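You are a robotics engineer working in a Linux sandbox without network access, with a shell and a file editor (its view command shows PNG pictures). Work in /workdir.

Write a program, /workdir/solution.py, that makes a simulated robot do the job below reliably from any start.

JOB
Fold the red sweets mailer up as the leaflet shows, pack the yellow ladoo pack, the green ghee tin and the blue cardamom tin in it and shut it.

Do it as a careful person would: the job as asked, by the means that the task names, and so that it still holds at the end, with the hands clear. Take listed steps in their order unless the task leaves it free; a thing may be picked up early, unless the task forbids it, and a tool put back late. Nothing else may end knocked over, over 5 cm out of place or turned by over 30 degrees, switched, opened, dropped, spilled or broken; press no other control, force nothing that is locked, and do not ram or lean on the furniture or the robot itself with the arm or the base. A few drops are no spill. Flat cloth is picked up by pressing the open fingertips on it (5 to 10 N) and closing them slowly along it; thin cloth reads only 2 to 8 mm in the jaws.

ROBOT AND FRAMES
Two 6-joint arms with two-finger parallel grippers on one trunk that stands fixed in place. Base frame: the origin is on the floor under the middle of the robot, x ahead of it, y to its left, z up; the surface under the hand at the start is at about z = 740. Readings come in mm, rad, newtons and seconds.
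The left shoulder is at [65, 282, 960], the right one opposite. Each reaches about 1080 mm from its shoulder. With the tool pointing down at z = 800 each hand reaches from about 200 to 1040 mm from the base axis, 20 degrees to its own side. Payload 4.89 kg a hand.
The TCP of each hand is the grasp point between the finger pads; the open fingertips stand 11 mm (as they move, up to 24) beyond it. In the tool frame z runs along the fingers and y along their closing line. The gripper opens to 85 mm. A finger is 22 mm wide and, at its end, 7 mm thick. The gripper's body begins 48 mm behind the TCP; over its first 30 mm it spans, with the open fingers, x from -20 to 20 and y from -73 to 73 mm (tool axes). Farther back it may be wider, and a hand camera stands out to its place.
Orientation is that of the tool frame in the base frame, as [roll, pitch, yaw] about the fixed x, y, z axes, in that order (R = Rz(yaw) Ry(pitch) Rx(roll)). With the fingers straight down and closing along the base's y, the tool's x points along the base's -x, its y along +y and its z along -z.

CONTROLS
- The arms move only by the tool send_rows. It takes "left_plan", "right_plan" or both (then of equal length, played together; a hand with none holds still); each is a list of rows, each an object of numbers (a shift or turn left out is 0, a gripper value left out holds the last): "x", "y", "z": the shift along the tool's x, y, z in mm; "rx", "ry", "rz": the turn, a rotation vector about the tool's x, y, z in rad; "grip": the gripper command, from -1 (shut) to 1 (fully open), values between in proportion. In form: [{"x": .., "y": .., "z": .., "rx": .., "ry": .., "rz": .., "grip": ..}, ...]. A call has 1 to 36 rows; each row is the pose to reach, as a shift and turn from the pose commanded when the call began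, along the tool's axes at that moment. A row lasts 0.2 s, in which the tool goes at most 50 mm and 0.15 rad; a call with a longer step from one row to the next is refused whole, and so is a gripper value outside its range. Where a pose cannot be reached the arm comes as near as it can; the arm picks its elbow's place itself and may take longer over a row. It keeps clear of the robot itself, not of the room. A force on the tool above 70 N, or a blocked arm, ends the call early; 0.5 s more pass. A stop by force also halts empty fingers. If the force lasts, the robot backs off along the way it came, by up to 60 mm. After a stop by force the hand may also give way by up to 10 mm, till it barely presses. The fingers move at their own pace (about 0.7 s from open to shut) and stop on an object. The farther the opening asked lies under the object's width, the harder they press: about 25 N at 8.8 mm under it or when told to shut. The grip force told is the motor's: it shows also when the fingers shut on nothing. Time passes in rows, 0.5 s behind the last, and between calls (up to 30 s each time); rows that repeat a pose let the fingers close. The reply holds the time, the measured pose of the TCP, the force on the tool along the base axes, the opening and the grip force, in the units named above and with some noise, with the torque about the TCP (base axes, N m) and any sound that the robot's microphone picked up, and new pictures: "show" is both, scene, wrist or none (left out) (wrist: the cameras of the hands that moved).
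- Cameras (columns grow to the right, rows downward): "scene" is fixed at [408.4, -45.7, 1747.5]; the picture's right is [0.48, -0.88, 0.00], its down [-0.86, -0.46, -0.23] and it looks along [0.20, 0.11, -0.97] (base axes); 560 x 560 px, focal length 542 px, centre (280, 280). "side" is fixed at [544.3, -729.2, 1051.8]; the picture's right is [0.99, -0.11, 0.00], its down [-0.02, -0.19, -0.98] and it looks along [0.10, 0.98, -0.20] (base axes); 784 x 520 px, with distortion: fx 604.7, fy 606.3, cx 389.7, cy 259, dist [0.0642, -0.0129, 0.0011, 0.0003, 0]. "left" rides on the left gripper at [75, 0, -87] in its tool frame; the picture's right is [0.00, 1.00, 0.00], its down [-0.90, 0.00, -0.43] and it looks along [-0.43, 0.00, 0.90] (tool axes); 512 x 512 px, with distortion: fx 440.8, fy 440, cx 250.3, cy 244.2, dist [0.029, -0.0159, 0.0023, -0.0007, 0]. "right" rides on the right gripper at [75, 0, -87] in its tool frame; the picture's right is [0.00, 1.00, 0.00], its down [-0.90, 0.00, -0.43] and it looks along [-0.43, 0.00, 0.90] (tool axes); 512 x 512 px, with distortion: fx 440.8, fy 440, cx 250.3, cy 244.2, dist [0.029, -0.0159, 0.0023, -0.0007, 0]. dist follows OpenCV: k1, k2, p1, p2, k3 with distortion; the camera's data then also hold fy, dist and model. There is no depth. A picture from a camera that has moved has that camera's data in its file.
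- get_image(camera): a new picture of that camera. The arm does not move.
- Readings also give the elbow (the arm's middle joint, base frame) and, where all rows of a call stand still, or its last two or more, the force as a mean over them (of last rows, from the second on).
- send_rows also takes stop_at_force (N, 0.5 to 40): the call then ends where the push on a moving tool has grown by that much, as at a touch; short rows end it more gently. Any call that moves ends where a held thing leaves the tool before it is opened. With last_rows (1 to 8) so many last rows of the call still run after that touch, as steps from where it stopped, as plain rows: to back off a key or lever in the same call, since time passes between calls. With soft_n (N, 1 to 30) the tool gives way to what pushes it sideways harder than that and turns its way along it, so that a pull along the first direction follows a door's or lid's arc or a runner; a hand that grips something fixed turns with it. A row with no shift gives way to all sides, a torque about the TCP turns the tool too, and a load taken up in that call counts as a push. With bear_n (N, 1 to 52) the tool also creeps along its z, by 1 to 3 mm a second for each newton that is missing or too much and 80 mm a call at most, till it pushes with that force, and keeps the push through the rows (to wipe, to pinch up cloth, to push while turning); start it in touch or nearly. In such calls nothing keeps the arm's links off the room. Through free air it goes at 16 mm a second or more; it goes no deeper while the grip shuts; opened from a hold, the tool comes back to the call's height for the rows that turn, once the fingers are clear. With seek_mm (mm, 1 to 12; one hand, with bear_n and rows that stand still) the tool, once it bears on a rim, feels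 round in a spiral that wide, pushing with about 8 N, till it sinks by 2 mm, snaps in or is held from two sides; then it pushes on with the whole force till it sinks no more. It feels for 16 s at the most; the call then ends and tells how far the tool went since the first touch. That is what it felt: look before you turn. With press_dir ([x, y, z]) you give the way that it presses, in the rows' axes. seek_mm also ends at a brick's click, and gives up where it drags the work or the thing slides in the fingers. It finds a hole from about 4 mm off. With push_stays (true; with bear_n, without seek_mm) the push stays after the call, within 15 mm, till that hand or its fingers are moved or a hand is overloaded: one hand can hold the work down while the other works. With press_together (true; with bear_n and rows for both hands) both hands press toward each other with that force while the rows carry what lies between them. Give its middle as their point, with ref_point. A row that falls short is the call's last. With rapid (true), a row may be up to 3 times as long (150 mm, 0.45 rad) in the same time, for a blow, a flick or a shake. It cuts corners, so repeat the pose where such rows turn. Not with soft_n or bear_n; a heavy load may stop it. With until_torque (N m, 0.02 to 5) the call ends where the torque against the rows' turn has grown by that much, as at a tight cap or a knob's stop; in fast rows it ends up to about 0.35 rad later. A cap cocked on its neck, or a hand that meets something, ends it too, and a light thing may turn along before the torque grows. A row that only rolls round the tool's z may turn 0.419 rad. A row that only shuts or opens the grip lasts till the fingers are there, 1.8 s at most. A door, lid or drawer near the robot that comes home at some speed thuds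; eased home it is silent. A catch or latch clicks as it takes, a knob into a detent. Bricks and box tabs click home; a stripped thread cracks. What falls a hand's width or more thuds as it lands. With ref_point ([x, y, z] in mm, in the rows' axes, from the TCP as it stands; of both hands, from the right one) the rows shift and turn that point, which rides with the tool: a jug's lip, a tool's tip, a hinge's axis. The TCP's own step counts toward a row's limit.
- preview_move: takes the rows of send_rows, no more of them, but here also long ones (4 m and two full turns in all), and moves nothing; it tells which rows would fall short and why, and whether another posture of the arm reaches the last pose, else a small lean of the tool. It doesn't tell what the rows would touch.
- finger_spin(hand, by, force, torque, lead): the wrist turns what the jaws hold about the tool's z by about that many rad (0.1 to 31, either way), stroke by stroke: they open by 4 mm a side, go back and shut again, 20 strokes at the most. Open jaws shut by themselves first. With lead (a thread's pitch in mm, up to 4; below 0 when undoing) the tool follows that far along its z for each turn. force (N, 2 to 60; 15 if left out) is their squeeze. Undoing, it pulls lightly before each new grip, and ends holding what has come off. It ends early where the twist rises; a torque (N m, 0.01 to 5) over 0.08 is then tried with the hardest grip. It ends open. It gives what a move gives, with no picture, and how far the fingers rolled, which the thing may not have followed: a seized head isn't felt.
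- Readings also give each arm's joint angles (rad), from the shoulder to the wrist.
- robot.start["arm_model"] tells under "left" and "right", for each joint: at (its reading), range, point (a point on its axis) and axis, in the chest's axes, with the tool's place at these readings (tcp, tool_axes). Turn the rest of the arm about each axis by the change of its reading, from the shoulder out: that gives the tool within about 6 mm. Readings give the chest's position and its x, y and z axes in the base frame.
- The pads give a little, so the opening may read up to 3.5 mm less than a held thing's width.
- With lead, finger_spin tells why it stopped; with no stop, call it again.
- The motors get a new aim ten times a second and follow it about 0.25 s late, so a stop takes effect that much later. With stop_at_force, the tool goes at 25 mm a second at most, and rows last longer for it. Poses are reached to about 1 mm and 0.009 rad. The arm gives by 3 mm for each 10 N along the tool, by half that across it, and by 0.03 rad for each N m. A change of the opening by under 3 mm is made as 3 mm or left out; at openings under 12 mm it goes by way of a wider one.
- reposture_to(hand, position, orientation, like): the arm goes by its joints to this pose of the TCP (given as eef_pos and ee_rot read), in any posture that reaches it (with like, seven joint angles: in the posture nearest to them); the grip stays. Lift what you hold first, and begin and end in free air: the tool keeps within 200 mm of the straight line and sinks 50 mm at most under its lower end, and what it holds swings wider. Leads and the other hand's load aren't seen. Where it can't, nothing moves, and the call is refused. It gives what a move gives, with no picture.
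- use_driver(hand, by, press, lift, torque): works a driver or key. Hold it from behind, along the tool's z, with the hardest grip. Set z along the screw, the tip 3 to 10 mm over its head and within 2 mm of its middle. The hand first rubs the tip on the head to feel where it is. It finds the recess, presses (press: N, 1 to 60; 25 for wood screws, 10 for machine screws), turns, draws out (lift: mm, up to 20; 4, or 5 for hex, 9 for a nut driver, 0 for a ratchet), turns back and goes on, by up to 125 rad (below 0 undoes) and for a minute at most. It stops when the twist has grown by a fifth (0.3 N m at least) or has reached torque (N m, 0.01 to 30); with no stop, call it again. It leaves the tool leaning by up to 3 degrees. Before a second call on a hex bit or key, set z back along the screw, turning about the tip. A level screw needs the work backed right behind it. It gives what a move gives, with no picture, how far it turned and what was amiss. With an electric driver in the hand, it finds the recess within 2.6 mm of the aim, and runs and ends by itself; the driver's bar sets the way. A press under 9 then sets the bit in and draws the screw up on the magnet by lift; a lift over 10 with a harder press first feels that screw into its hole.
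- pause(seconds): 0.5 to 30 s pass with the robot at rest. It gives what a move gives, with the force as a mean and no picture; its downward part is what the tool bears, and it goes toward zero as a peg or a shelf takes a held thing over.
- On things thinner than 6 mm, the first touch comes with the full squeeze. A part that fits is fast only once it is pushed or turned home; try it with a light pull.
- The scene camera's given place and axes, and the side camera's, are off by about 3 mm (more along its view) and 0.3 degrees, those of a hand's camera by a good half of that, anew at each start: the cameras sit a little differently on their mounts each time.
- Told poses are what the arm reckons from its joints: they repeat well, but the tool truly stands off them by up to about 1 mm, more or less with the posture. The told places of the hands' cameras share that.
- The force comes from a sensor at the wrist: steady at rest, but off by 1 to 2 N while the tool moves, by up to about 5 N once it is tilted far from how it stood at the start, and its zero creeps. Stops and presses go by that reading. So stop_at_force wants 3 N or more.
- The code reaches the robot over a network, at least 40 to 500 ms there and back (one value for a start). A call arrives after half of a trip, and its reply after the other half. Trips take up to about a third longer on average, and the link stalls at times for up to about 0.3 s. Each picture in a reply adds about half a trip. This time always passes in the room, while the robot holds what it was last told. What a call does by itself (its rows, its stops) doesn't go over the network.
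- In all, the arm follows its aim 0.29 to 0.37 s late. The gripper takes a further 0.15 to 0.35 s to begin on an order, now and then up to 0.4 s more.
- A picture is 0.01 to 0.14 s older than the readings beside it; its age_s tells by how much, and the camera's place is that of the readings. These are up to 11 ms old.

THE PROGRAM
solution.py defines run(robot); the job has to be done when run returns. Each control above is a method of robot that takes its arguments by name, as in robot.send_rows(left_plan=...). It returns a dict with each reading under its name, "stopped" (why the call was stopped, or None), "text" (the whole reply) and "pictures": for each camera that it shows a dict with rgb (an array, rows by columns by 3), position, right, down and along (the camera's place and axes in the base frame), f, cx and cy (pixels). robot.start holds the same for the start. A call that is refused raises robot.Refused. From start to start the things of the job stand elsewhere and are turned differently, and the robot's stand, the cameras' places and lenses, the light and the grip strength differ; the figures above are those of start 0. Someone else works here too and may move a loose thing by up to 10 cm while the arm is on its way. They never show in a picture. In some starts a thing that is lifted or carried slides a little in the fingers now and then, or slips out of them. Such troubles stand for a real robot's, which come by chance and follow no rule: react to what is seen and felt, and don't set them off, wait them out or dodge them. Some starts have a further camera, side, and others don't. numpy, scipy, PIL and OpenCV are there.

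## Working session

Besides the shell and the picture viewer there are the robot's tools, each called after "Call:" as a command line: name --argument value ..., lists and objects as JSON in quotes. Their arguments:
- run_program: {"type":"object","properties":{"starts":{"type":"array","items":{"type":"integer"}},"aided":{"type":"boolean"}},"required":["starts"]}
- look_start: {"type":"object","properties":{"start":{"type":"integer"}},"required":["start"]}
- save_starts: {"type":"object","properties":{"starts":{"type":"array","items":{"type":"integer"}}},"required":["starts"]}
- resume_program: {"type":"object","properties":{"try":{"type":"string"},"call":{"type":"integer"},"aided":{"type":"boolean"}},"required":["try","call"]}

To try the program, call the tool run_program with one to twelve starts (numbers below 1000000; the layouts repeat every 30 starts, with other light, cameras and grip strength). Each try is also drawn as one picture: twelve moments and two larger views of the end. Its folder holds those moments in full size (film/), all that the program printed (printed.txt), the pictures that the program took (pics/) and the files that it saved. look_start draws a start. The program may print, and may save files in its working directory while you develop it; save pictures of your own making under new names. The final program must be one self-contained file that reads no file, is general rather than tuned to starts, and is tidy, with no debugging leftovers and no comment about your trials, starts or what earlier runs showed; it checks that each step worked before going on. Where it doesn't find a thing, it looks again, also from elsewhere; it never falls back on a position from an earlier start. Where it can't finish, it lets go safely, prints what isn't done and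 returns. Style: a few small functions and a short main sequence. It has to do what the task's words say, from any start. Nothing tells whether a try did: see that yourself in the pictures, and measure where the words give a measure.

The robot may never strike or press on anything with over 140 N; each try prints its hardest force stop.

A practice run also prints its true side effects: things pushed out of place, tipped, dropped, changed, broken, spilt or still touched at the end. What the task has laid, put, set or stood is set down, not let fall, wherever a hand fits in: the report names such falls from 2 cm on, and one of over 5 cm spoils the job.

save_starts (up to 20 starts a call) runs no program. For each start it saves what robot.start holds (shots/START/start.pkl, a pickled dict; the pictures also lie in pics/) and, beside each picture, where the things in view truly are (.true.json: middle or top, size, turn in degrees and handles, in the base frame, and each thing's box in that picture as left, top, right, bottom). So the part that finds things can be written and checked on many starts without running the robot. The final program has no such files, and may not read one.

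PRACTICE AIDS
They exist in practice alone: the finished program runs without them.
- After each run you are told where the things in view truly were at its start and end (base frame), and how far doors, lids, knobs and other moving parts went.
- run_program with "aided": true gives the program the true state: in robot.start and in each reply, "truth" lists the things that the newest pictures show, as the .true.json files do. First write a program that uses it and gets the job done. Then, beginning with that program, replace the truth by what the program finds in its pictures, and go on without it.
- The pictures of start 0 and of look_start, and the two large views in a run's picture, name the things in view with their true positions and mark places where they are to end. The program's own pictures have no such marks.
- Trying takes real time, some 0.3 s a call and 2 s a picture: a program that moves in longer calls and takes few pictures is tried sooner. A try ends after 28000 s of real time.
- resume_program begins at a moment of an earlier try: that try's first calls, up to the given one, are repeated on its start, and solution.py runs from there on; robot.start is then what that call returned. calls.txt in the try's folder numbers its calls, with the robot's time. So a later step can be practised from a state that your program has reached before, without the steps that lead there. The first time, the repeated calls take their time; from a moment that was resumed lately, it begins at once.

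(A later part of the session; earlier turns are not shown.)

```bash
cd /workdir && cat src/a_core.py src/b_see.py
```

```text
"""Fold the red sweets mailer, pack the three goods in it and shut it.

Lengths are in mm, angles in degrees, forces in N. The mailer's frame has its
origin on the board under the middle of the floor panel, X toward the lid,
Y to the left and Z up. A side is +1 (left) or -1 (right).
"""
import re
from collections import namedtuple

import cv2
import numpy as np
from scipy.ndimage import map_coordinates
from scipy.optimize import least_squares
from scipy.spatial.transform import Rotation

LEFT, RIGHT = 1, -1
HAND = {LEFT: "left", RIGHT: "right"}
X, Y, Z = np.eye(3)
OPEN = 85.0
CLEAR = 130          # TCP height over the board that clears the tray's walls
TABLE, BOARD = 740.0, 752.0      # heights of their tops
STIFFNESS = 3.2      # N per mm of an arm that pushes on something rigid

Pose = namedtuple("Pose", "p R gap")


class GiveUp(Exception):
    """The job can't be finished."""


def tries(failure, count=3):
    """Count the tries at a step, and give up when they are used up."""
    yield from range(count)
    raise GiveUp(failure)


def sin(deg):
    return np.sin(np.radians(deg))


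def cos(deg):
    return np.cos(np.radians(deg))


def unit(v):
    return np.asarray(v, float) / np.linalg.norm(v)


def turn(axis, deg):
    return Rotation.from_rotvec(unit(axis) * np.radians(deg)).as_matrix()


def wrap(deg, period=360):
    return (deg + period / 2) % period - period / 2


def tool_axes(camera=-X, toward=X, lean=0.0):
    """Fingers down, hand camera on the given side, wrist leaning toward a direction."""
    return turn(np.cross(Z, toward), lean) @ np.column_stack([camera, np.cross(-Z, camera), -Z])


def fingertip(gap, finger=0):
    """In the tool frame: the inner edge of a fingertip (+1, -1), or the middle between both (0)."""
    return np.array([0, finger * gap / 2, np.sqrt(57.15 ** 2 - (gap / 2 - 5.5) ** 2) - 32.4])


def shifted(pose, by):
    return pose._replace(p=pose.p + by)


class Frame:
    """An upright frame, given in the base frame."""

    def __init__(self, origin, yaw):
        self.origin, self.yaw, self.R = np.array(origin, float), yaw, turn(Z, yaw)

    def world(self, points):
        return np.asarray(points, float) @ self.R.T + self.origin

    def local(self, points):
        return (np.asarray(points, float) - self.origin) @ self.R

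    def pose(self, point, axes, gap=0.0, part=None):
        """The hand's pose that puts a part of it (by default its tips) at a point."""
        R = self.R @ axes
        return Pose(self.world(point) - R @ (fingertip(gap) if part is None else part), R, gap)


class Arms:
    """Sends paths of absolute poses and keeps track of what was commanded."""

    def __init__(self, robot):
        self.robot, self.reply = robot, robot.start
        self.aim = {s: self.pose(s) for s in HAND}
        self.mount = {s: np.zeros(6) for s in HAND}      # corrections to the hand cameras: shift, and turn in mrad
        self.clicks = 0

    def look(self, side):
        reply = self.robot.get_image(camera=HAND[side])
        self.clicks += reply["text"].count("click")
        return View(reply["pictures"][HAND[side]], self.mount[side])

    def pose(self, side):
        read = lambda name: self.reply[f"{HAND[side]}_{name}"]
        return Pose(np.array(read("eef_pos"), float), Rotation.from_euler("xyz", read("ee_rot")).as_matrix(),
                    float(np.clip(read("finger_gap"), 0, OPEN)))

    def force(self, side):
        name = HAND[side]
        return np.array(self.reply.get(f"{name}_mean force", self.reply[f"{name}_contact_force"]), float)

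    def _steps(self, paths, step):
        """Cut the paths into rows of the same number for all hands."""
        rows = {s: [self.aim[s]] for s in paths}
        for goals in zip(*paths.values()):
            legs = {s: (rows[s][-1], b, Rotation.from_matrix(rows[s][-1].R.T @ b.R)) for s, b in zip(paths, goals)}
            n = max(int(max(np.linalg.norm(b.p - a.p) / step, spin.magnitude() / 0.14) - 1e-3) + 1
                    for a, b, spin in legs.values())
            for s, (a, b, spin) in legs.items():
                rows[s] += [Pose(a.p + (b.p - a.p) * k / n, a.R @ Rotation.from_rotvec(spin.as_rotvec() * k / n).as_matrix(), b.gap)
                            for k in range(1, n + 1)]
        return {s: r[1:] for s, r in rows.items()}

    def _plan(self, side, poses):
        p, R, _ = self.aim[side]
        return [dict(zip(("x", "y", "z", "rx", "ry", "rz", "grip"), map(float, (
            *R.T @ (q.p - p), *Rotation.from_matrix(R.T @ q.R).as_rotvec(), 2 * q.gap / OPEN - 1)))) for q in poses]

    def move(self, paths, step=10, wait=0, **options):
        """Follow {side: [poses]} at step mm a row, then stand for wait rows. False if a touch ended it."""
        rows = {s: r + r[-1:] * wait for s, r in self._steps(paths, step).items()}
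        while any(rows.values()):
            part = {s: r[:36] for s, r in rows.items()}
            self.reply = self.robot.send_rows(**{f"{HAND[s]}_plan": self._plan(s, r) for s, r in part.items()}, **options)
            stop, text = self.reply["stopped"], self.reply["text"]
            self.clicks += text.count("click")
            for s, r in part.items():
                self.aim[s] = self.pose(s)._replace(gap=r[-1].gap) if stop or "bear_n" in options or "out of reach" in text else r[-1]
            if "out of reach" in text:
                raise GiveUp("a hand can't reach its place")
            if stop and "left the tool" not in stop:
                if "stop_at_force" in options:
                    return False
                raise GiveUp(f"a hand was stopped on its way ({stop})")
            done = int(re.search(r"stopped in row (\d+)", text).group(1)) if stop else 36
            rows = {s: r[done:] for s, r in rows.items()}
            if stop and any(rows.values()):
                rows = self._steps(rows, step)
        return True

    def travel(self, paths, step=45, wait=1):
        """Move through free air, and take up from the pose that was reached."""
        self.move(paths, step, wait)
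        for s in paths:
            self.aim[s] = self.pose(s)._replace(gap=self.aim[s].gap)

    def hop(self, goals, height=CLEAR, wait=1):
        """Bring hands to {side: pose}: straight up to a height over the board, across, and straight down."""
        above = lambda pose: shifted(pose, Z * max(0, BOARD + height - pose.p[2]))
        heading = lambda pose: np.degrees(np.arctan2(-pose.R[1, 0], -pose.R[0, 0]))
        paths = {s: [above(self.aim[s]), above(goal), goal] for s, goal in goals.items()}
        if any(abs(heading(a) - heading(b)) > 150 for a, b, _ in paths.values()):    # roll away from the wrist's limit
            paths = {s: [a, Pose((a.p + b.p) / 2, tool_axes(), b.gap), b, c] for s, (a, b, c) in paths.items()}
        self.travel(paths, wait=wait)

    def touch(self, side, way, force=3.0, step=1.5):
        """Move by a vector until the hand meets something. True if it did."""
        return not self.move({side: [shifted(self.aim[side], way)]}, step, stop_at_force=force)

    def lean_on(self, side, direction, force, idle, first, tries=7):
        """Step along a direction until the hand, at rest, pushes with about a force. Returns the push."""
        step = first
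        for _ in range(tries):
            self.move({side: [shifted(self.aim[side], step * direction)]}, wait=2)
            push = (idle - self.force(side)) @ direction
            if abs(push - force) < 1:
                break
            step = min(1.5, (force - push) / STIFFNESS)
        return push

    def bear(self, side, direction, force, path=None, step=10, wait=0, **options):
        """Push with a force along a direction, standing still or following a path."""
        along = self.aim[side].R.T @ direction
        self.move({side: path or [self.aim[side]]}, step, wait, bear_n=force, press_dir=along.tolist(), **options)


# ---------------------------------------------------------------- seeing

BOARD_HALF = np.array([220, 340])
RED, YELLOW = -0.28, 0.42        # limits on View.green
GRID = np.stack(np.broadcast_arrays(*np.ix_(np.arange(100, 1150, 3.0), np.arange(-600, 750, 3.0)), BOARD), -1)
# The left half of the flat blank's outline, from the front wall round to the tuck flap.
BLANK = np.array([(-122, 0), (-122, 90), (-119.5, 92), (-117.5, 119.5), (-103.5, 144.5), (-60, 144.5), (-60, 156), (-55.7, 158),
                  (-52.7, 223.6), (52.7, 223.6), (55.7, 158), (60, 156), (60, 144.5), (103.5, 144.5), (117.5, 119.5), (119.5, 90),
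                  (124, 87), (129.5, 100), (147, 119), (172, 135.3), (210, 135.3), (229, 82), (237, 82), (237, 76.7), (274, 76.7),
                  (286, 70.5), (292.5, 57), (292.5, 0)])


def outline(corners, height, sides=(1, -1)):
    """Points along one half of an outline and its mirror image: rows of X, Y, height and outward normal."""
    rows = [(*(a + (b - a) * t), height, *unit((a[1] - b[1], b[0] - a[0])))
            for a, b in zip(corners, corners[1:]) for n in [np.linalg.norm(b - a)] for t in np.arange(2, n - 1, 3) / n]
    return np.vstack([np.array(rows) * (1, s, 1, 1, s) for s in sides])


FLAT = outline(BLANK, 3)
SIDE_FLAP = {s: outline(BLANK[7:11], 3, [s]) for s in HAND}
# The foot and the two upright edges of a side wall that stands.
SIDE_FACE = {s: np.vstack([outline(np.array([(-58, 94), (58, 94)]), 0, [s]),
                           [(60 * x, s * 94.7, z, x, 0) for x in (1, -1) for z in range(5, 60, 3)]]) for s in HAND}


class View:
    """A picture of a hand's camera, as two colour contrasts that don't depend on brightness."""

    def __init__(self, picture, mount):
        self.picture, self.mount = picture, mount
        r, g, b = np.log(cv2.GaussianBlur(picture["rgb"].astype("f4"), (0, 0), 0.8) + 3).transpose(2, 0, 1)
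        self.green, self.warm, self.tint = 2 * g - r - b, r - b, r - g
        self.clear = np.ones(g.shape, bool)
        self.clear[295:, :135] = self.clear[295:, 375:] = False     # the open fingers
        self.red = red = (self.green < RED).astype("u1")
        self.to_edge = np.where(red, 0.5 - cv2.distanceTransform(red, cv2.DIST_L2, 0),
                                cv2.distanceTransform(1 - red, cv2.DIST_L2, 0) - 0.5)

    def pixels(self, points):
        cam = self.picture
        ray = (points - cam["position"]) @ np.array([cam["right"], cam["down"], cam["along"]]).T
        ray = ray + self.mount[:3] + np.cross(self.mount[3:] / 1000, ray)
        x, y = ray[..., 0] / ray[..., 2], ray[..., 1] / ray[..., 2]
        k1, k2, p1, p2, k3 = cam["dist"]
        r2 = np.minimum(x * x + y * y, 1)
        gain = 1 + r2 * (k1 + r2 * (k2 + r2 * k3))
        x, y = x * gain + 2 * p1 * x * y + p2 * (r2 + 2 * x * x), y * gain + p1 * (r2 + 2 * y * y) + 2 * p2 * x * y
        return np.stack([cam["f"] * x + cam["cx"], cam["fy"] * y + cam["cy"]], -1)

    def on_level(self, pixels, z):
        """Roughly where the rays of some pixels meet a level."""
        cam = self.picture
        rays = (pixels - (cam["cx"], cam["cy"])) / cam["f"] @ [cam["right"], cam["down"]] + cam["along"]
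        return cam["position"][:2] + rays[:, :2] / rays[:, 2:] * (z - cam["position"][2])

    def at(self, image, points, outside=0.0):
        """The values of an image of this view where it shows some points."""
        u, v = np.moveaxis(self.pixels(points), -1, 0)
        return map_coordinates(np.where(self.clear, image, outside).astype(float), [v, u], order=1, cval=outside)


def best_match(chart, corners, yaws):
    """The frame at which a polygon best parts a chart over GRID into positive inside and negative outside."""
    best = -np.inf, None
    for yaw in yaws:
        turned = corners @ turn(Z, yaw)[:2, :2].T / 3
        low = np.floor(turned.min(0)) - 6
        shape = np.zeros((turned.max(0) - low + 7).astype(int), "u1")
        cv2.fillPoly(shape, [np.round(turned - low).astype(int)[:, ::-1]], 1)
        band = np.ones((11, 11), "u1")
        model = 2.0 * shape - cv2.dilate(shape, band) - cv2.erode(shape, band)
        score = cv2.matchTemplate(chart.astype("f4"), (model / abs(model).sum()).astype("f4"), cv2.TM_CCORR)
        spot = np.unravel_index(score.argmax(), score.shape)
        best = max(best, (score.max(), Frame(GRID[tuple((spot - low).astype(int))], yaw)), key=lambda b: b[0])
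    return best


def find_blank(views):
    chart = np.sign(sum(v.at(np.sign(RED - v.green), GRID) for v in views))
    score, box = best_match(chart, np.vstack([BLANK, BLANK[::-1] * (1, -1)]), range(-180, 180, 3))
    log("blank", score * 100)
    return fit_mailer(views, box, FLAT) if score > 0.5 else None


def find_board(views):
    """The board is the paler one of the two woods."""
    chart = 0
    for v in views:
        wood = v.at((v.green > -0.1) & (v.green < 0.33) & (v.warm > 0.15), GRID) > 0.99
        tint = v.at(v.tint, GRID) * wood
        around = cv2.blur(tint, (21, 21)) / (cv2.blur(1.0 * wood, (21, 21)) + 1e-6)
        chart = chart + np.clip((around - tint) * wood * 25, -1, 1)
    score, board = best_match(chart, BOARD_HALF * [(1, 1), (1, -1), (-1, -1), (-1, 1)], range(-12, 13))
    log("board", score * 100)
    return board if score > 0.1 else None


def fit_mailer(views, guess, edges, calibrate=False):
    """Fit the mailer's frame to the borders of red in some views; None if too little of it fits.

    With calibrate, the views are of one camera, and its mount is corrected too."""
    def misses(values, scale):
        box = Frame((*values[:2], BOARD), values[2])
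        if calibrate:
            views[0].mount[:] = values[3:]
        off = np.concatenate([v.at(v.to_edge, box.world(p)) for v, p in zip(views, points)])
        return np.concatenate([np.tanh(off / scale) * scale, values[3:]])

    points, normals = [], []
    for v in views:
        facing = ((guess.local(v.picture["position"])[:2] - edges[:, :2]) * edges[:, 3:]).sum(1) > 0
        rim = np.column_stack([edges[:, :2], np.where(facing, 0, edges[:, 2])])
        shown = v.at(v.clear, guess.world(rim)) > 0.5
        points.append(rim[shown])
        normals += list(edges[shown, 3:])
    values = np.array([*guess.origin[:2], guess.yaw] + [0.0] * 6 * calibrate)
    for scale in (15, 5, 1.5):
        values = least_squares(misses, values, args=(scale,)).x
    fits = abs(misses(values, 15)[:len(normals)]) < 1.5
    log("fit", fits.mean() * 100, (np.array(normals)[fits] ** 2).sum(0))
    found = fits.mean() > 0.55 and (np.array(normals)[fits] ** 2).sum(0).min() > 15
    return Frame((*values[:2], BOARD), values[2]) if found else None


def search_mailer(view, guess, edges):
    """The frame, up to 12 cm from a guess, at which red lies best inside some edges and not outside them."""
    shifts = np.array([(x, y, 0) for x in range(-120, 121, 6) for y in range(-120, 121, 6)])
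    normals = 5 * edges[:, 3:] @ [X, Y]

    def best_shift(frame):
        inside, outside = (view.at(view.red, frame.world(edges[:, :3] + n) + shifts[:, None]) for n in (-normals, normals))
        score = (inside - outside).mean(1)
        return score.max(), Frame(frame.origin + shifts[score.argmax()], frame.yaw)

    score, box = max((best_shift(Frame(guess.origin, guess.yaw + yaw)) for yaw in range(-30, 31, 5)), key=lambda b: b[0])
    return box if score > 0.6 else guess


# A thing to pack: its size, whether it is a tin, its place in the tray and the side of the hand camera there.
Good = namedtuple("Good", "name size round place camera")
GOODS = (Good("yellow ladoo pack", np.array([88, 46, 36]), False, (9, -3, 3), -X),
         Good("green ghee tin", np.array([46, 46, 36]), True, (2, 48.5, 3), -Y),
         Good("blue cardamom tin", np.array([40, 40, 30]), True, (4, -51.5, 3), -Y))
Solid = namedtuple("Solid", "middle axes")
AROUND = np.array([(cos(a), sin(a)) for a in range(0, 360, 10)])


def silhouette(view, board, good):
    """The patch of a good's colour and size on or near the board: its hull in pixels, its middle and its turn."""
    if "blue" in good.name:      # its label and its bare lid are both cooler than the board
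        on_board = board.world([(x, y, 0) for x in range(-210, 220, 10) for y in range(-330, 340, 10)])
        green, warm = view.at(view.green, on_board, 9), view.at(view.warm, on_board)
        colour = view.warm < np.median(np.append(warm[(green > -0.1) & (green < 0.33)], 0.4)) - 0.12
    else:
        colour = view.green > YELLOW
    mask = cv2.morphologyEx((colour & view.clear).astype("u1"), cv2.MORPH_OPEN, np.ones((3, 3), "u1"))
    near = int(4 * view.picture["f"] / (view.picture["position"][2] - BOARD)) * 2 + 1
    mask = cv2.morphologyEx(mask, cv2.MORPH_CLOSE, np.ones((near, near), "u1"))
    for patch in sorted(cv2.findContours(mask, cv2.RETR_EXTERNAL, cv2.CHAIN_APPROX_SIMPLE)[0], key=cv2.contourArea)[::-1]:
        hull = cv2.convexHull(patch)[:, 0]
        middle, (a, b), yaw = cv2.minAreaRect(view.on_level(hull, BOARD + 22).astype("f4"))
        if (0.8 < max(a, b) / good.size[0] < 1.55 and 0.75 < min(a, b) / good.size[2] < 2.1
                and (abs(board.local((*middle, BOARD))[:2]) < BOARD_HALF + 130).all()):
            return hull, np.array([*middle, BOARD + good.size[2] / 2]), yaw + 90 * (b > a)
    return None


def fit_good(views, board, good):
    """Fit a good's shape to its silhouettes in two views; None if they don't show one and the same thing."""
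    seen = [silhouette(v, board, good) for v in views]
    if not all(seen):
        return None
    rim = AROUND if good.round else [(1, 1), (1, -1), (-1, 1), (-1, -1)]
    shape = np.array([(x, y, z) for x, y in rim for z in (1, -1)]) * good.size / 2
    extent = lambda pixels: (pixels @ AROUND.T).max(0)
    _, middle, yaw = seen[-1]

    def fit(roll, free):
        def solid(values):
            shift, spin = np.split(values * free, 2)
            return Solid(middle + shift, Rotation.from_rotvec(spin / 50).as_matrix() @ turn(Z, yaw) @ turn(X, roll))

        def misses(values):
            points = solid(values).middle + shape @ solid(values).axes.T
            off = np.concatenate([extent(v.pixels(points)) - extent(s[0]) - 1.3 for v, s in zip(views, seen)])
            return np.append(np.where(off > 0, off / 2, off), values / 30)      # shade and glare only shrink a silhouette

        best = least_squares(misses, np.zeros(6), loss="soft_l1")
        return np.abs(best.fun).mean(), solid(best.x)

    label = np.mean([(v.warm[cv2.fillPoly(0 * v.red, [s[0]], 1) > 0] < -0.15).mean() for v, s in zip(views, seen)])
    if "blue" in good.name and label > 0.25:      # so much of the label shows only where the tin lies on its side
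        miss, (middle, axes) = fit(90, (1, 1, 1, 0, 0, 1))
    else:
        tilted = [(miss + 0.8, solid) for miss, solid in (fit(roll, 1) for roll in (0, -30, 30, 90))]
        miss, (middle, axes) = min([fit(0, (1, 1, 0, 0, 0, 1))] + tilted, key=lambda f: f[0])
    up = axes[2, 2]
    if good.round and abs(up) < 0.5:      # it lies on its side, and its lid is warmer than its label
        ends = [middle + good.size[0] / 2 * Z + end * axes[:, 2] * np.arange(5, 14)[:, None] for end in (1, -1)]
        up = np.subtract(*(sum(v.at(v.tint, end).mean() for v in views) for end in ends))
    log("good", miss * 10, middle, np.degrees(np.arccos(min(1, abs(axes[2, 2])))))
    return Solid(middle, axes if up > 0 else axes @ turn(X, 180)) if miss < 4 else None
```

```bash
cd /workdir && cat src/c_place.py src/d_fold.py
```

```text
# ---------------------------------------------------------------- laying the blank square

SHOULDER = {s: np.array([60, s * 420]) for s in HAND}


def overhead(side, place, height):
    """The pose in which a hand's camera looks straight down on a place."""
    return Pose(np.array([place[0], place[1] + 31 * side, BOARD + height - 111]), tool_axes(-side * Y, side * Y, 25), OPEN)


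def survey(arms, find, name):
    """Look down on the table with both hands' cameras, from more places if need be, till a thing is found."""
    for x, y in ((590, 50), (520, 150), (660, 100)):
        arms.hop({s: overhead(s, (x, y + 190 * s), 580) for s in HAND}, wait=2)
        if found := find([arms.look(s) for s in HAND]):
            return found
    raise GiveUp(f"the {name} was not found")


def calibrate(arms, box):
    """Correct the mounts of both hands' cameras by three views each of the flat blank. Returns its frame."""
    views = {s: [] for s in HAND}
    for x, y, camera in ((30, 170, -Y), (0, 150, -X), (0, 230, Y)):
        arms.hop({s: box.pose((x, s * y, 170), tool_axes(camera * (1, s, 1)), OPEN) for s in HAND}, wait=2)
        for s in HAND:
            views[s].append(arms.look(s))
    return fit_mailer(views[LEFT], box, FLAT, calibrate=True) and fit_mailer(views[RIGHT], box, FLAT, calibrate=True)


def between(start, end, part):
    """The blank's frame part of the way from one place to another, turning about its middle."""
    yaw = start.yaw + part * wrap(end.yaw - start.yaw)
    middle = (1 - part) * start.world(60 * X) + part * end.world(60 * X)
    return Frame(middle - turn(Z, yaw) @ (60 * X), yaw)


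def plan_stroke(start, end):
    """Choose how far to slide the blank in one go, and in which corner of its outline the left fingertip goes."""
    def worth(stroke):
        way, corner = stroke
        tips = {s: np.array([box.world(s * corner * (71, 149, 0))[:2] for box in way]) for s in HAND}
        reach = max(np.linalg.norm(tips[s] - SHOULDER[s], axis=1).max() for s in HAND)
        apart = min(np.linalg.norm(tips[s] + t * (SHOULDER[s] - tips[s]) - tips[-s], axis=1).min()
                    for s in HAND for t in np.linspace(0, 1, 20))
        swing = way[-1].yaw - start.yaw
        on_ears = corner[0] * corner[1] * swing < -5      # the tips would only glance along the ears' ends
        part = (abs(swing) + np.linalg.norm(way[-1].origin - start.origin)) / 100
        return part * (0.3 if on_ears else 1) - reach / 1e4 - max(0, reach - 905, 70 - apart, abs(swing) - 65)

    ways = [[between(start, end, p) for p in np.linspace(0, part, 13)] for part in (1, 0.75, 0.5, 0.35, 0.2)]
    return max(((way, np.array([x, y, 0])) for way in ways for x in (1, -1) for y in (1, -1)), key=worth)


def slide_blank(arms, start, end):
    """Catch the flat blank between two fingertips in opposite corners of its outline, and slide it toward a place."""
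    way, corner = plan_stroke(start, end)
    log("corner", corner, way[0].yaw, way[-1].yaw)
    axes = tool_axes(-X if cos(way[6].yaw) > 0 else X)

    def at(box, side, play=1.5, z=0.3):
        return box.pose(side * corner * (71 + play, 149.2 + play, 0) + z * Z, axes)

    arms.hop({s: at(start, s, 9, 12) for s in HAND}, wait=2)
    arms.move({s: [at(start, s, 9)] * 2 + [at(start, s)] for s in HAND}, step=5, wait=1)
    tell("caught")
    arms.move({s: [at(box, s) for box in way] for s in HAND}, wait=2)
    tell("slid")
    arms.travel({s: [at(way[-1], s, 5), at(way[-1], s, 5, 40)] for s in HAND}, step=15, wait=0)


def packing_place(box):
    """Where both hands reach round the lid."""
    return Frame((565, min(box.origin[1], 160), BOARD), 0)


def lay_square(arms, board):
    """Bring the blank, lid away from the robot, to where both hands reach all its flaps. Returns its frame."""
    far = np.interp(board.origin[0], (524, 684), (0, 1))
    x = board.origin[0] - 62 - 18 * far
    place = Frame((x, min(board.origin[1] + 80, x / 2), BOARD), 8 * far)
    for _ in tries("the blank can't be laid square", 10):
        box = survey(arms, find_blank, "mailer")
        swept = [between(box, place, part).world(SWEPT) for part in np.linspace(0, 1, 13)]
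        make_room(arms, board, swept + [place.world(WORK_ZONE), packing_place(place).world(TRAY_ZONE)])
        if np.linalg.norm(box.origin - place.origin) > 12 or abs(wrap(box.yaw - place.yaw)) > 4:
            slide_blank(arms, box, place)
        elif box := calibrate(arms, box):
            return box


# ---------------------------------------------------------------- folding the tray

# A panel that lies flat: the hand that raises it, its outward direction, a point of its crease,
# its length from there, and the push that grips its free edge.
Flap = namedtuple("Flap", "hand out crease length push")
FRONT_WALL = Flap(RIGHT, -X, np.array([-59, -28, 0]), 63, 11.5)
BACK_EAR = {s: Flap(s, s * Y, np.array([83, s * 90, 0]), 54.5, 5) for s in HAND}
SIDE_WALL = {s: Flap(s, s * Y, np.array([0, s * 161, 0]), 62.4, 5) for s in HAND}
HOOK = 44.0          # opening of a hand that works with its outer finger alone


def hold(arms, box, side, spot, lean=20, force=28):
    """Press the mailer on the board with one hand's shut fingertips, and leave the hand there."""
    axes = tool_axes(side * Y, side * Y, lean)
    arms.hop({side: box.pose((*spot, 15), axes)}, wait=2)
    idle = arms.force(side)
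    if not arms.touch(side, -16 * Z, 4, step=2.5):
        raise GiveUp("the mailer's floor is not where it was seen")
    arms.bear(side, -Z, force, wait=4, push_stays=True)
    slack = (arms.force(side) - idle) * (1, 1, 0) / STIFFNESS
    arms.bear(side, -Z, force, [shifted(arms.aim[side], slack)], wait=3, push_stays=True)


def retire(arms, box, *sides):
    """Lift hands straight up, then park them on their own sides."""
    arms.hop({s: box.pose((0, s * 230, 170), tool_axes(s * Y), arms.aim[s].gap, fingertip(OPEN)) for s in sides}, wait=0)


def sight(arms, box, side, edges=SIDE_FLAP, x=0):
    """Measure the mailer from a hand's own side, by its flat side flap or other edges. Returns its frame and the view."""
    retire(arms, box, side)
    for attempt in tries("the mailer is no longer to be seen", 5):
        arms.travel({side: [box.pose((x, side * 230, 170 + 40 * attempt), tool_axes(side * Y), OPEN)]}, wait=3)
        view = arms.look(side)
        keep(box, [view])
        if seen := fit_mailer([view], box, edges[side]):
            compare(seen)
            return seen, view
        box = search_mailer(view, box, edges[side])


def behind(box, flap, angle, lean, depth=0.0, beyond=0.0):
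    """The half-open hand with its outer finger's pad behind a flap, the tip a depth past the flap's free edge."""
    axes = tool_axes(-X if flap.out[1] else flap.hand * Y, flap.out, lean)
    ray, back = flap.out * cos(angle) + Z * sin(angle), flap.out * sin(angle) - Z * cos(angle)
    edge = flap.crease + 1.5 * (Z + back) + ray * (flap.length + beyond)
    return box.pose(edge + depth * (axes[:, 2] if angle + lean < 90 else -ray), axes, HOOK,
                    fingertip(HOOK, np.sign(axes[:, 1] @ flap.out)))


def loosen(arms, box, flap, angle, attempt):
    """Lift a flat flap by the friction of a pad on its edge, so that it stays a little off the board.

    Returns how far the edge and the board were felt from where they were seen."""
    side, inward = flap.hand, -box.R @ flap.out
    arms.hop({side: shifted(behind(box, flap, 0, 8, beyond=4), 3 * Z)}, wait=3)
    idle = arms.force(side)
    arms.lean_on(side, -Z, 1.8, idle, first=3.5)
    push = arms.lean_on(side, inward, flap.push + 1 + 1.5 * attempt, idle, first=6)
    offset = arms.aim[side].p - behind(box, flap, 0, 8).p
    felt = np.clip(offset - inward * push / STIFFNESS + 0.5 * Z, -3, 3)
    log("loosen", push, box.R.T @ offset)
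    arms.move({side: [shifted(behind(box, flap, a, 8, beyond=-a * flap.push / 250), offset) for a in np.linspace(0, angle, 9)[1:]]}, step=6, wait=1)
    tell("lifted")
    arms.travel({side: [shifted(arms.aim[side], -16 * inward)]}, wait=0)
    return felt


def fold_over(arms, box, flap, end, attempt, lean=24):
    """Loosen a flat flap, get a finger under it and fold it to an angle."""
    side, felt = flap.hand, loosen(arms, box, flap, 28, attempt)
    arms.move({side: [shifted(behind(box, flap, 0, lean, beyond=6), felt + 2.6 * Z)]}, step=12, wait=1)
    tell("loose")
    arc = [shifted(behind(box, flap, a, lean, np.clip(a / 5 + 3, 5, 13), -0.7), felt)
           for a in np.linspace(8, end, 22)]
    arms.move({side: arc[:6]}, step=12, wait=1)
    tell("hooked")
    arms.move({side: arc[6:]}, step=12, wait=2)
    tell("folded")
    arms.move({side: arc[-3:6:-2] + [shifted(arc[7], box.R @ flap.out * 15)]}, step=30)


def fold_front_ear(arms, box, side, wall=72):
    """Sweep one finger round an ear of the raised front wall, and squeeze the ear against the wall."""
    up, inner = -X * cos(wall) + Z * sin(wall), X * sin(wall) + Z * cos(wall)

    def at(depth, y, height=26, gap=36):
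        point = -59 * X + 1.5 * Z + depth * inner + side * y * Y + height * up
        return box.pose(point, tool_axes(side * Y, -X, np.interp(y, (105, 140), (90 - wall, 0))), gap)

    def round_ear(a):
        reach, finger = np.interp(a, (0, 45, 80), (40, 36, 25)), np.interp(a, (70, 110), (13, 0))
        return at(reach * sin(a) - 1.5 * cos(a) - finger - 18, 101 + reach * cos(a) + 1.5 * sin(a))

    sweep = [round_ear(a) for a in range(-10, 151, 10)] + [at(-8, 60)]
    arms.hop({side: at(-62, 141, 42)}, wait=0)
    arms.move({side: sweep[:7]}, step=12, wait=1)
    tell("50")
    arms.move({side: sweep[7:]}, step=12, wait=1)
    tell("swept")
    arms.move({side: [at(2, 58, gap=20), at(2, 58, gap=7)]}, wait=3)
    tell("squeezed")
    arms.move({side: [at(2, 58, gap=20)] * 2 + sweep[:7:-1]}, step=20)


def pinch(arms, goals, step=10):
    """Shut the jaws on card at {side: pose}. Where they miss it, open them, draw back and return False."""
    arms.move({s: [goal] for s, goal in goals.items()}, step, wait=4)
    log("gap", *[arms.pose(s).gap for s in goals])
    tell("pinched")
    held = all(arms.pose(s).gap > 1.5 for s in goals)
    if not held:
        for side in goals:
            let_go(arms, side, 30)
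    return held


def raise_back_wall(arms, box):
    """Pinch the left back ear, swing the wall up by it and press the ear on the floor."""
    def at(angle, gap):
        spot = np.array([59, 90, 1.5]) + turn(Y, -angle) @ np.array([44, 0, 34])
        return box.pose(spot, tool_axes(-X, X, 58 - angle), gap, part=np.zeros(3))

    for _ in tries("the fingers miss the left back ear"):
        box, _ = sight(arms, box, LEFT)
        arms.hop({LEFT: shifted(at(0, 40), 45 * Z)}, wait=0)
        arms.move({LEFT: [at(0, 40)]}, step=15, wait=1)
        if pinch(arms, {LEFT: at(0, 0)}):
            break
    arms.move({LEFT: [at(a, 0) for a in (*range(6, 91, 6), 92)]}, wait=1)
    tell("90")
    arms.lean_on(LEFT, -Z, 22, arms.force(LEFT), first=3)


def tilt_lid_back(arms, box, angle=55):
    """Push the upright lid back, out of the way of the side walls and the goods."""
    axes = tool_axes(-Y, -X, 28)
    arc = [box.pose((46 + 92 * sin(a), 15, 66 + 92 * cos(a) + 8 * sin(a)), axes) for a in np.linspace(-12, angle, 9)]
    arms.hop({RIGHT: arc[0]}, arc[0].p[2] + 10 - BOARD, wait=0)
    arms.move({RIGHT: arc}, step=20, wait=1)
    tell("tilted")
    arms.move({RIGHT: arc[-2:0:-2]}, step=40)


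def press_ears(arms, box, side, gap=22):
    """Draw the front wall upright by its ear, and hold both walls by the two ears of one side."""
    def at(wall):
        spot = np.array([-59, side * 88, 1.5]) + turn(Y, wall) @ np.array([-50, 0, 44.5])
        return box.pose(spot + (gap / 2 + 4.7) * X, tool_axes(side * Y), gap)

    arms.hop({side: shifted(at(62), 9 * Z)}, wait=2)
    if not arms.touch(side, -16 * Z, 3, step=2.5):
        raise GiveUp("the front ear is not where it was seen")
    tell("on ear")
    arms.bear(side, -Z, 8, wait=3)
    sunk = (arms.aim[side].p - at(62).p) * Z
    arms.bear(side, -Z, 8, [shifted(at(a), sunk) for a in (*range(64, 92, 2), 93)], wait=3)
    tell("drawn")
    arms.bear(side, -Z, 26, wait=5, push_stays=True)
    log("ears at", box.local(arms.pose(side).p) - Z * fingertip(gap)[2])


def let_go(arms, side, gap=24, back=45):
    """Open the jaws and draw the hand back along its fingers."""
    opened = arms.pose(side)._replace(gap=gap)
    arms.move({side: [opened]}, wait=3)
    arms.travel({side: [shifted(opened, -back * opened.R[:, 2])]}, wait=0)


def stand_wall(arms, box, side):
    """Turn a side wall's inner half up, pinch it and carry the wall upright by it."""
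    flap = SIDE_WALL[side]
    ray = lambda angle: flap.out * cos(angle) + Z * sin(angle)

    def at(outer, gap=0.0, grip=33):
        inner = 66 + 0.45 * (outer - 10)
        spot = 93.2 * flap.out + 1.5 * Z + 63 * ray(outer) + 6.9 * ray(0.63 * outer + 0.37 * inner) + grip * ray(inner)
        return shifted(box.pose(spot, tool_axes(-X, flap.out, 90 - inner), gap), felt)

    for attempt in tries(f"the {HAND[side]} wall can't be lifted"):
        felt = loosen(arms, box, flap, 50, attempt)
        arms.move({side: [shifted(behind(box, flap, 0, 24, beyond=6), felt + 2.6 * Z)]}, step=12, wait=1)
        tell("loose")
        hook = [shifted(behind(box, flap, a, 24, a / 3 + 3, -0.7), felt) for a in range(10, 61, 10)]
        arms.move({side: hook + hook[-1:] + [at(10, 24, 37)]}, step=12)
        if pinch(arms, {side: at(10, 0, 37)}):
            break
    arms.move({side: [at(a) for a in range(16, 89, 6)]}, wait=1)
    tell("87")
    arms.move({side: [at(a) for a in (76, 64, 52)]}, wait=1)
    let_go(arms, side, 30, 40)


def roll_wall(arms, box, side, halfway=None):
    """Turn the inner half of a standing side wall over the ears and down into the tray."""
    def at(y, z, lean=20, gap=62):
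        return box.pose((8, side * y, z), tool_axes(-X, side * Y, lean), gap, fingertip(gap, -side))

    def over(angle, *hand):
        y = 92 - 7 * sin(angle / 3) - 44 * sin(angle) + 1.5 * cos(angle) + 5 * (angle < 90)
        return at(y, 64.5 + 7 * cos(angle / 3) + 44 * cos(angle) + 1.5 * sin(angle), *hand)

    arms.hop({side: at(185, 92)}, 165, wait=0)
    arms.move({side: [at(140, 98), at(115, 108)] + [over(a) for a in range(0, 71, 10)]}, step=15, wait=1)
    tell("70")
    if halfway:
        halfway()
    down = [over(*hand) for hand in ((80,), (90, 20, 56), (100, 20, 54), (110, 18, 52), (120, 15, 48), (130, 12, 43), (140, 8, 38))]
    arms.move({side: down + [at(56, 22, 0, 39.5), at(51, 6.5, 0, 44)]}, step=8, wait=1)
    tell("low")


def lock_wall(arms, box, side, clicks):
    """Pinch a rolled side wall low down, and press on its ridge with the palm till so many clicks have been heard."""
    def at(gap, z, lean=45):
        width = max(gap, 10)
        spot = (8 + lean * 0.45, side * (95 - width), z + 11 * sin(lean))
        return box.pose(spot, tool_axes(-X, -X, lean), gap, fingertip(width, -side))

    steps = [at(gap, 6.5, 0) for gap in (37, 30, 23, 16) for _ in range(3)]
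    arms.move({side: steps + [at(17, 12, 0), at(17, 20), at(17, 20)]})
    idle, z = arms.force(side)[2], 20
    for attempt in tries(f"the {HAND[side]} wall doesn't lock", 5):
        for gap in (0, 15):      # the shut jaws keep the tabs over their slots, but also brake the wall
            arms.move({side: [at(gap, z)]}, wait=4)
            while (lack := 35 + 4 * attempt + idle - arms.force(side)[2]) > 2 and z > -14:
                z -= min(lack / 3, 10)
                arms.move({side: [at(gap, z)]}, step=3, wait=2)
            log("ridge", z, arms.force(side)[2] - idle, arms.pose(side).p[2] - at(gap, 0).p[2], arms.clicks - clicks)
            tell("pressed")
        if arms.clicks >= clicks:
            break
    arms.travel({side: [at(15, 14), at(22, 14), at(22, 14), at(22, 70, 15)]}, step=15, wait=0)
    tell("let go")


def ease(arms, side, by=4.5):
    """Lift a pressing hand a little, by its measured place."""
    goal, slack = arms.pose(side).p[2] + by, arms.force(side)[2] / 4
    while (miss := goal - arms.pose(side).p[2]) > 0.5:
        arms.move({side: [shifted(arms.aim[side], (min(miss, 2) + slack) * Z)]}, step=3, wait=2)
        slack = 0
        log("ease", miss, arms.force(side))


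def fold_flap(arms, box, side, name, spot, fold):
    """Fold a flap, again if need be, till a spot that it covered is seen not to be red. Returns the mailer's frame."""
    for attempt in tries(f"the {name} doesn't stay folded", 4):
        fold(box, attempt)
        box, view = sight(arms, box, side, x=spot[0] / 2)
        if view.at(view.red, box.world([spot]), outside=1)[0] < 0.5:
            return box


def fold_ears(arms, box, side):
    box = fold_flap(arms, box, side, "front ear", (-68, side * 128, 30), lambda box, _: fold_front_ear(arms, box, side))
    return fold_flap(arms, box, side, "back ear", (83, side * 125, 3), lambda box, n: fold_over(arms, box, BACK_EAR[side], 170, n))


def fold_ends(arms, box):
    """Raise the front and back walls and turn their ears in. The right hand is left holding them by the right ears."""
    hold(arms, box, LEFT, (35, 14), 28, 38)
    box, _ = sight(arms, box, RIGHT)
    box = fold_flap(arms, box, RIGHT, "front wall", (-107, -45, 3), lambda box, n: fold_over(arms, box, FRONT_WALL, 142, n))
    box = fold_ears(arms, box, RIGHT)
    retire(arms, box, LEFT)
    hold(arms, box, RIGHT, (30, -25))
    box = fold_ears(arms, sight(arms, box, LEFT)[0], LEFT)
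    hold(arms, box, RIGHT, (-8, -30), 15)
    raise_back_wall(arms, box)
    tilt_lid_back(arms, box)
    press_ears(arms, sight(arms, box, RIGHT)[0], RIGHT)
    let_go(arms, LEFT)
    return sight(arms, box, LEFT)[0]


def fold_side(arms, box, side, halfway=None):
    clicks = arms.clicks
    stand_wall(arms, box, side)
    roll_wall(arms, box, side, halfway)
    lock_wall(arms, box, side, clicks + 2)
    retire(arms, box, LEFT, RIGHT)


def fold_sides(arms, box):
    """Roll both side walls over the ears and lock them. Returns about the tray's frame."""
    fold_side(arms, box, LEFT, lambda: ease(arms, RIGHT))
    hold(arms, box, LEFT, (0, 26), 19)
    box, _ = sight(arms, box, RIGHT)
    fold_side(arms, box, RIGHT)
    return box
```

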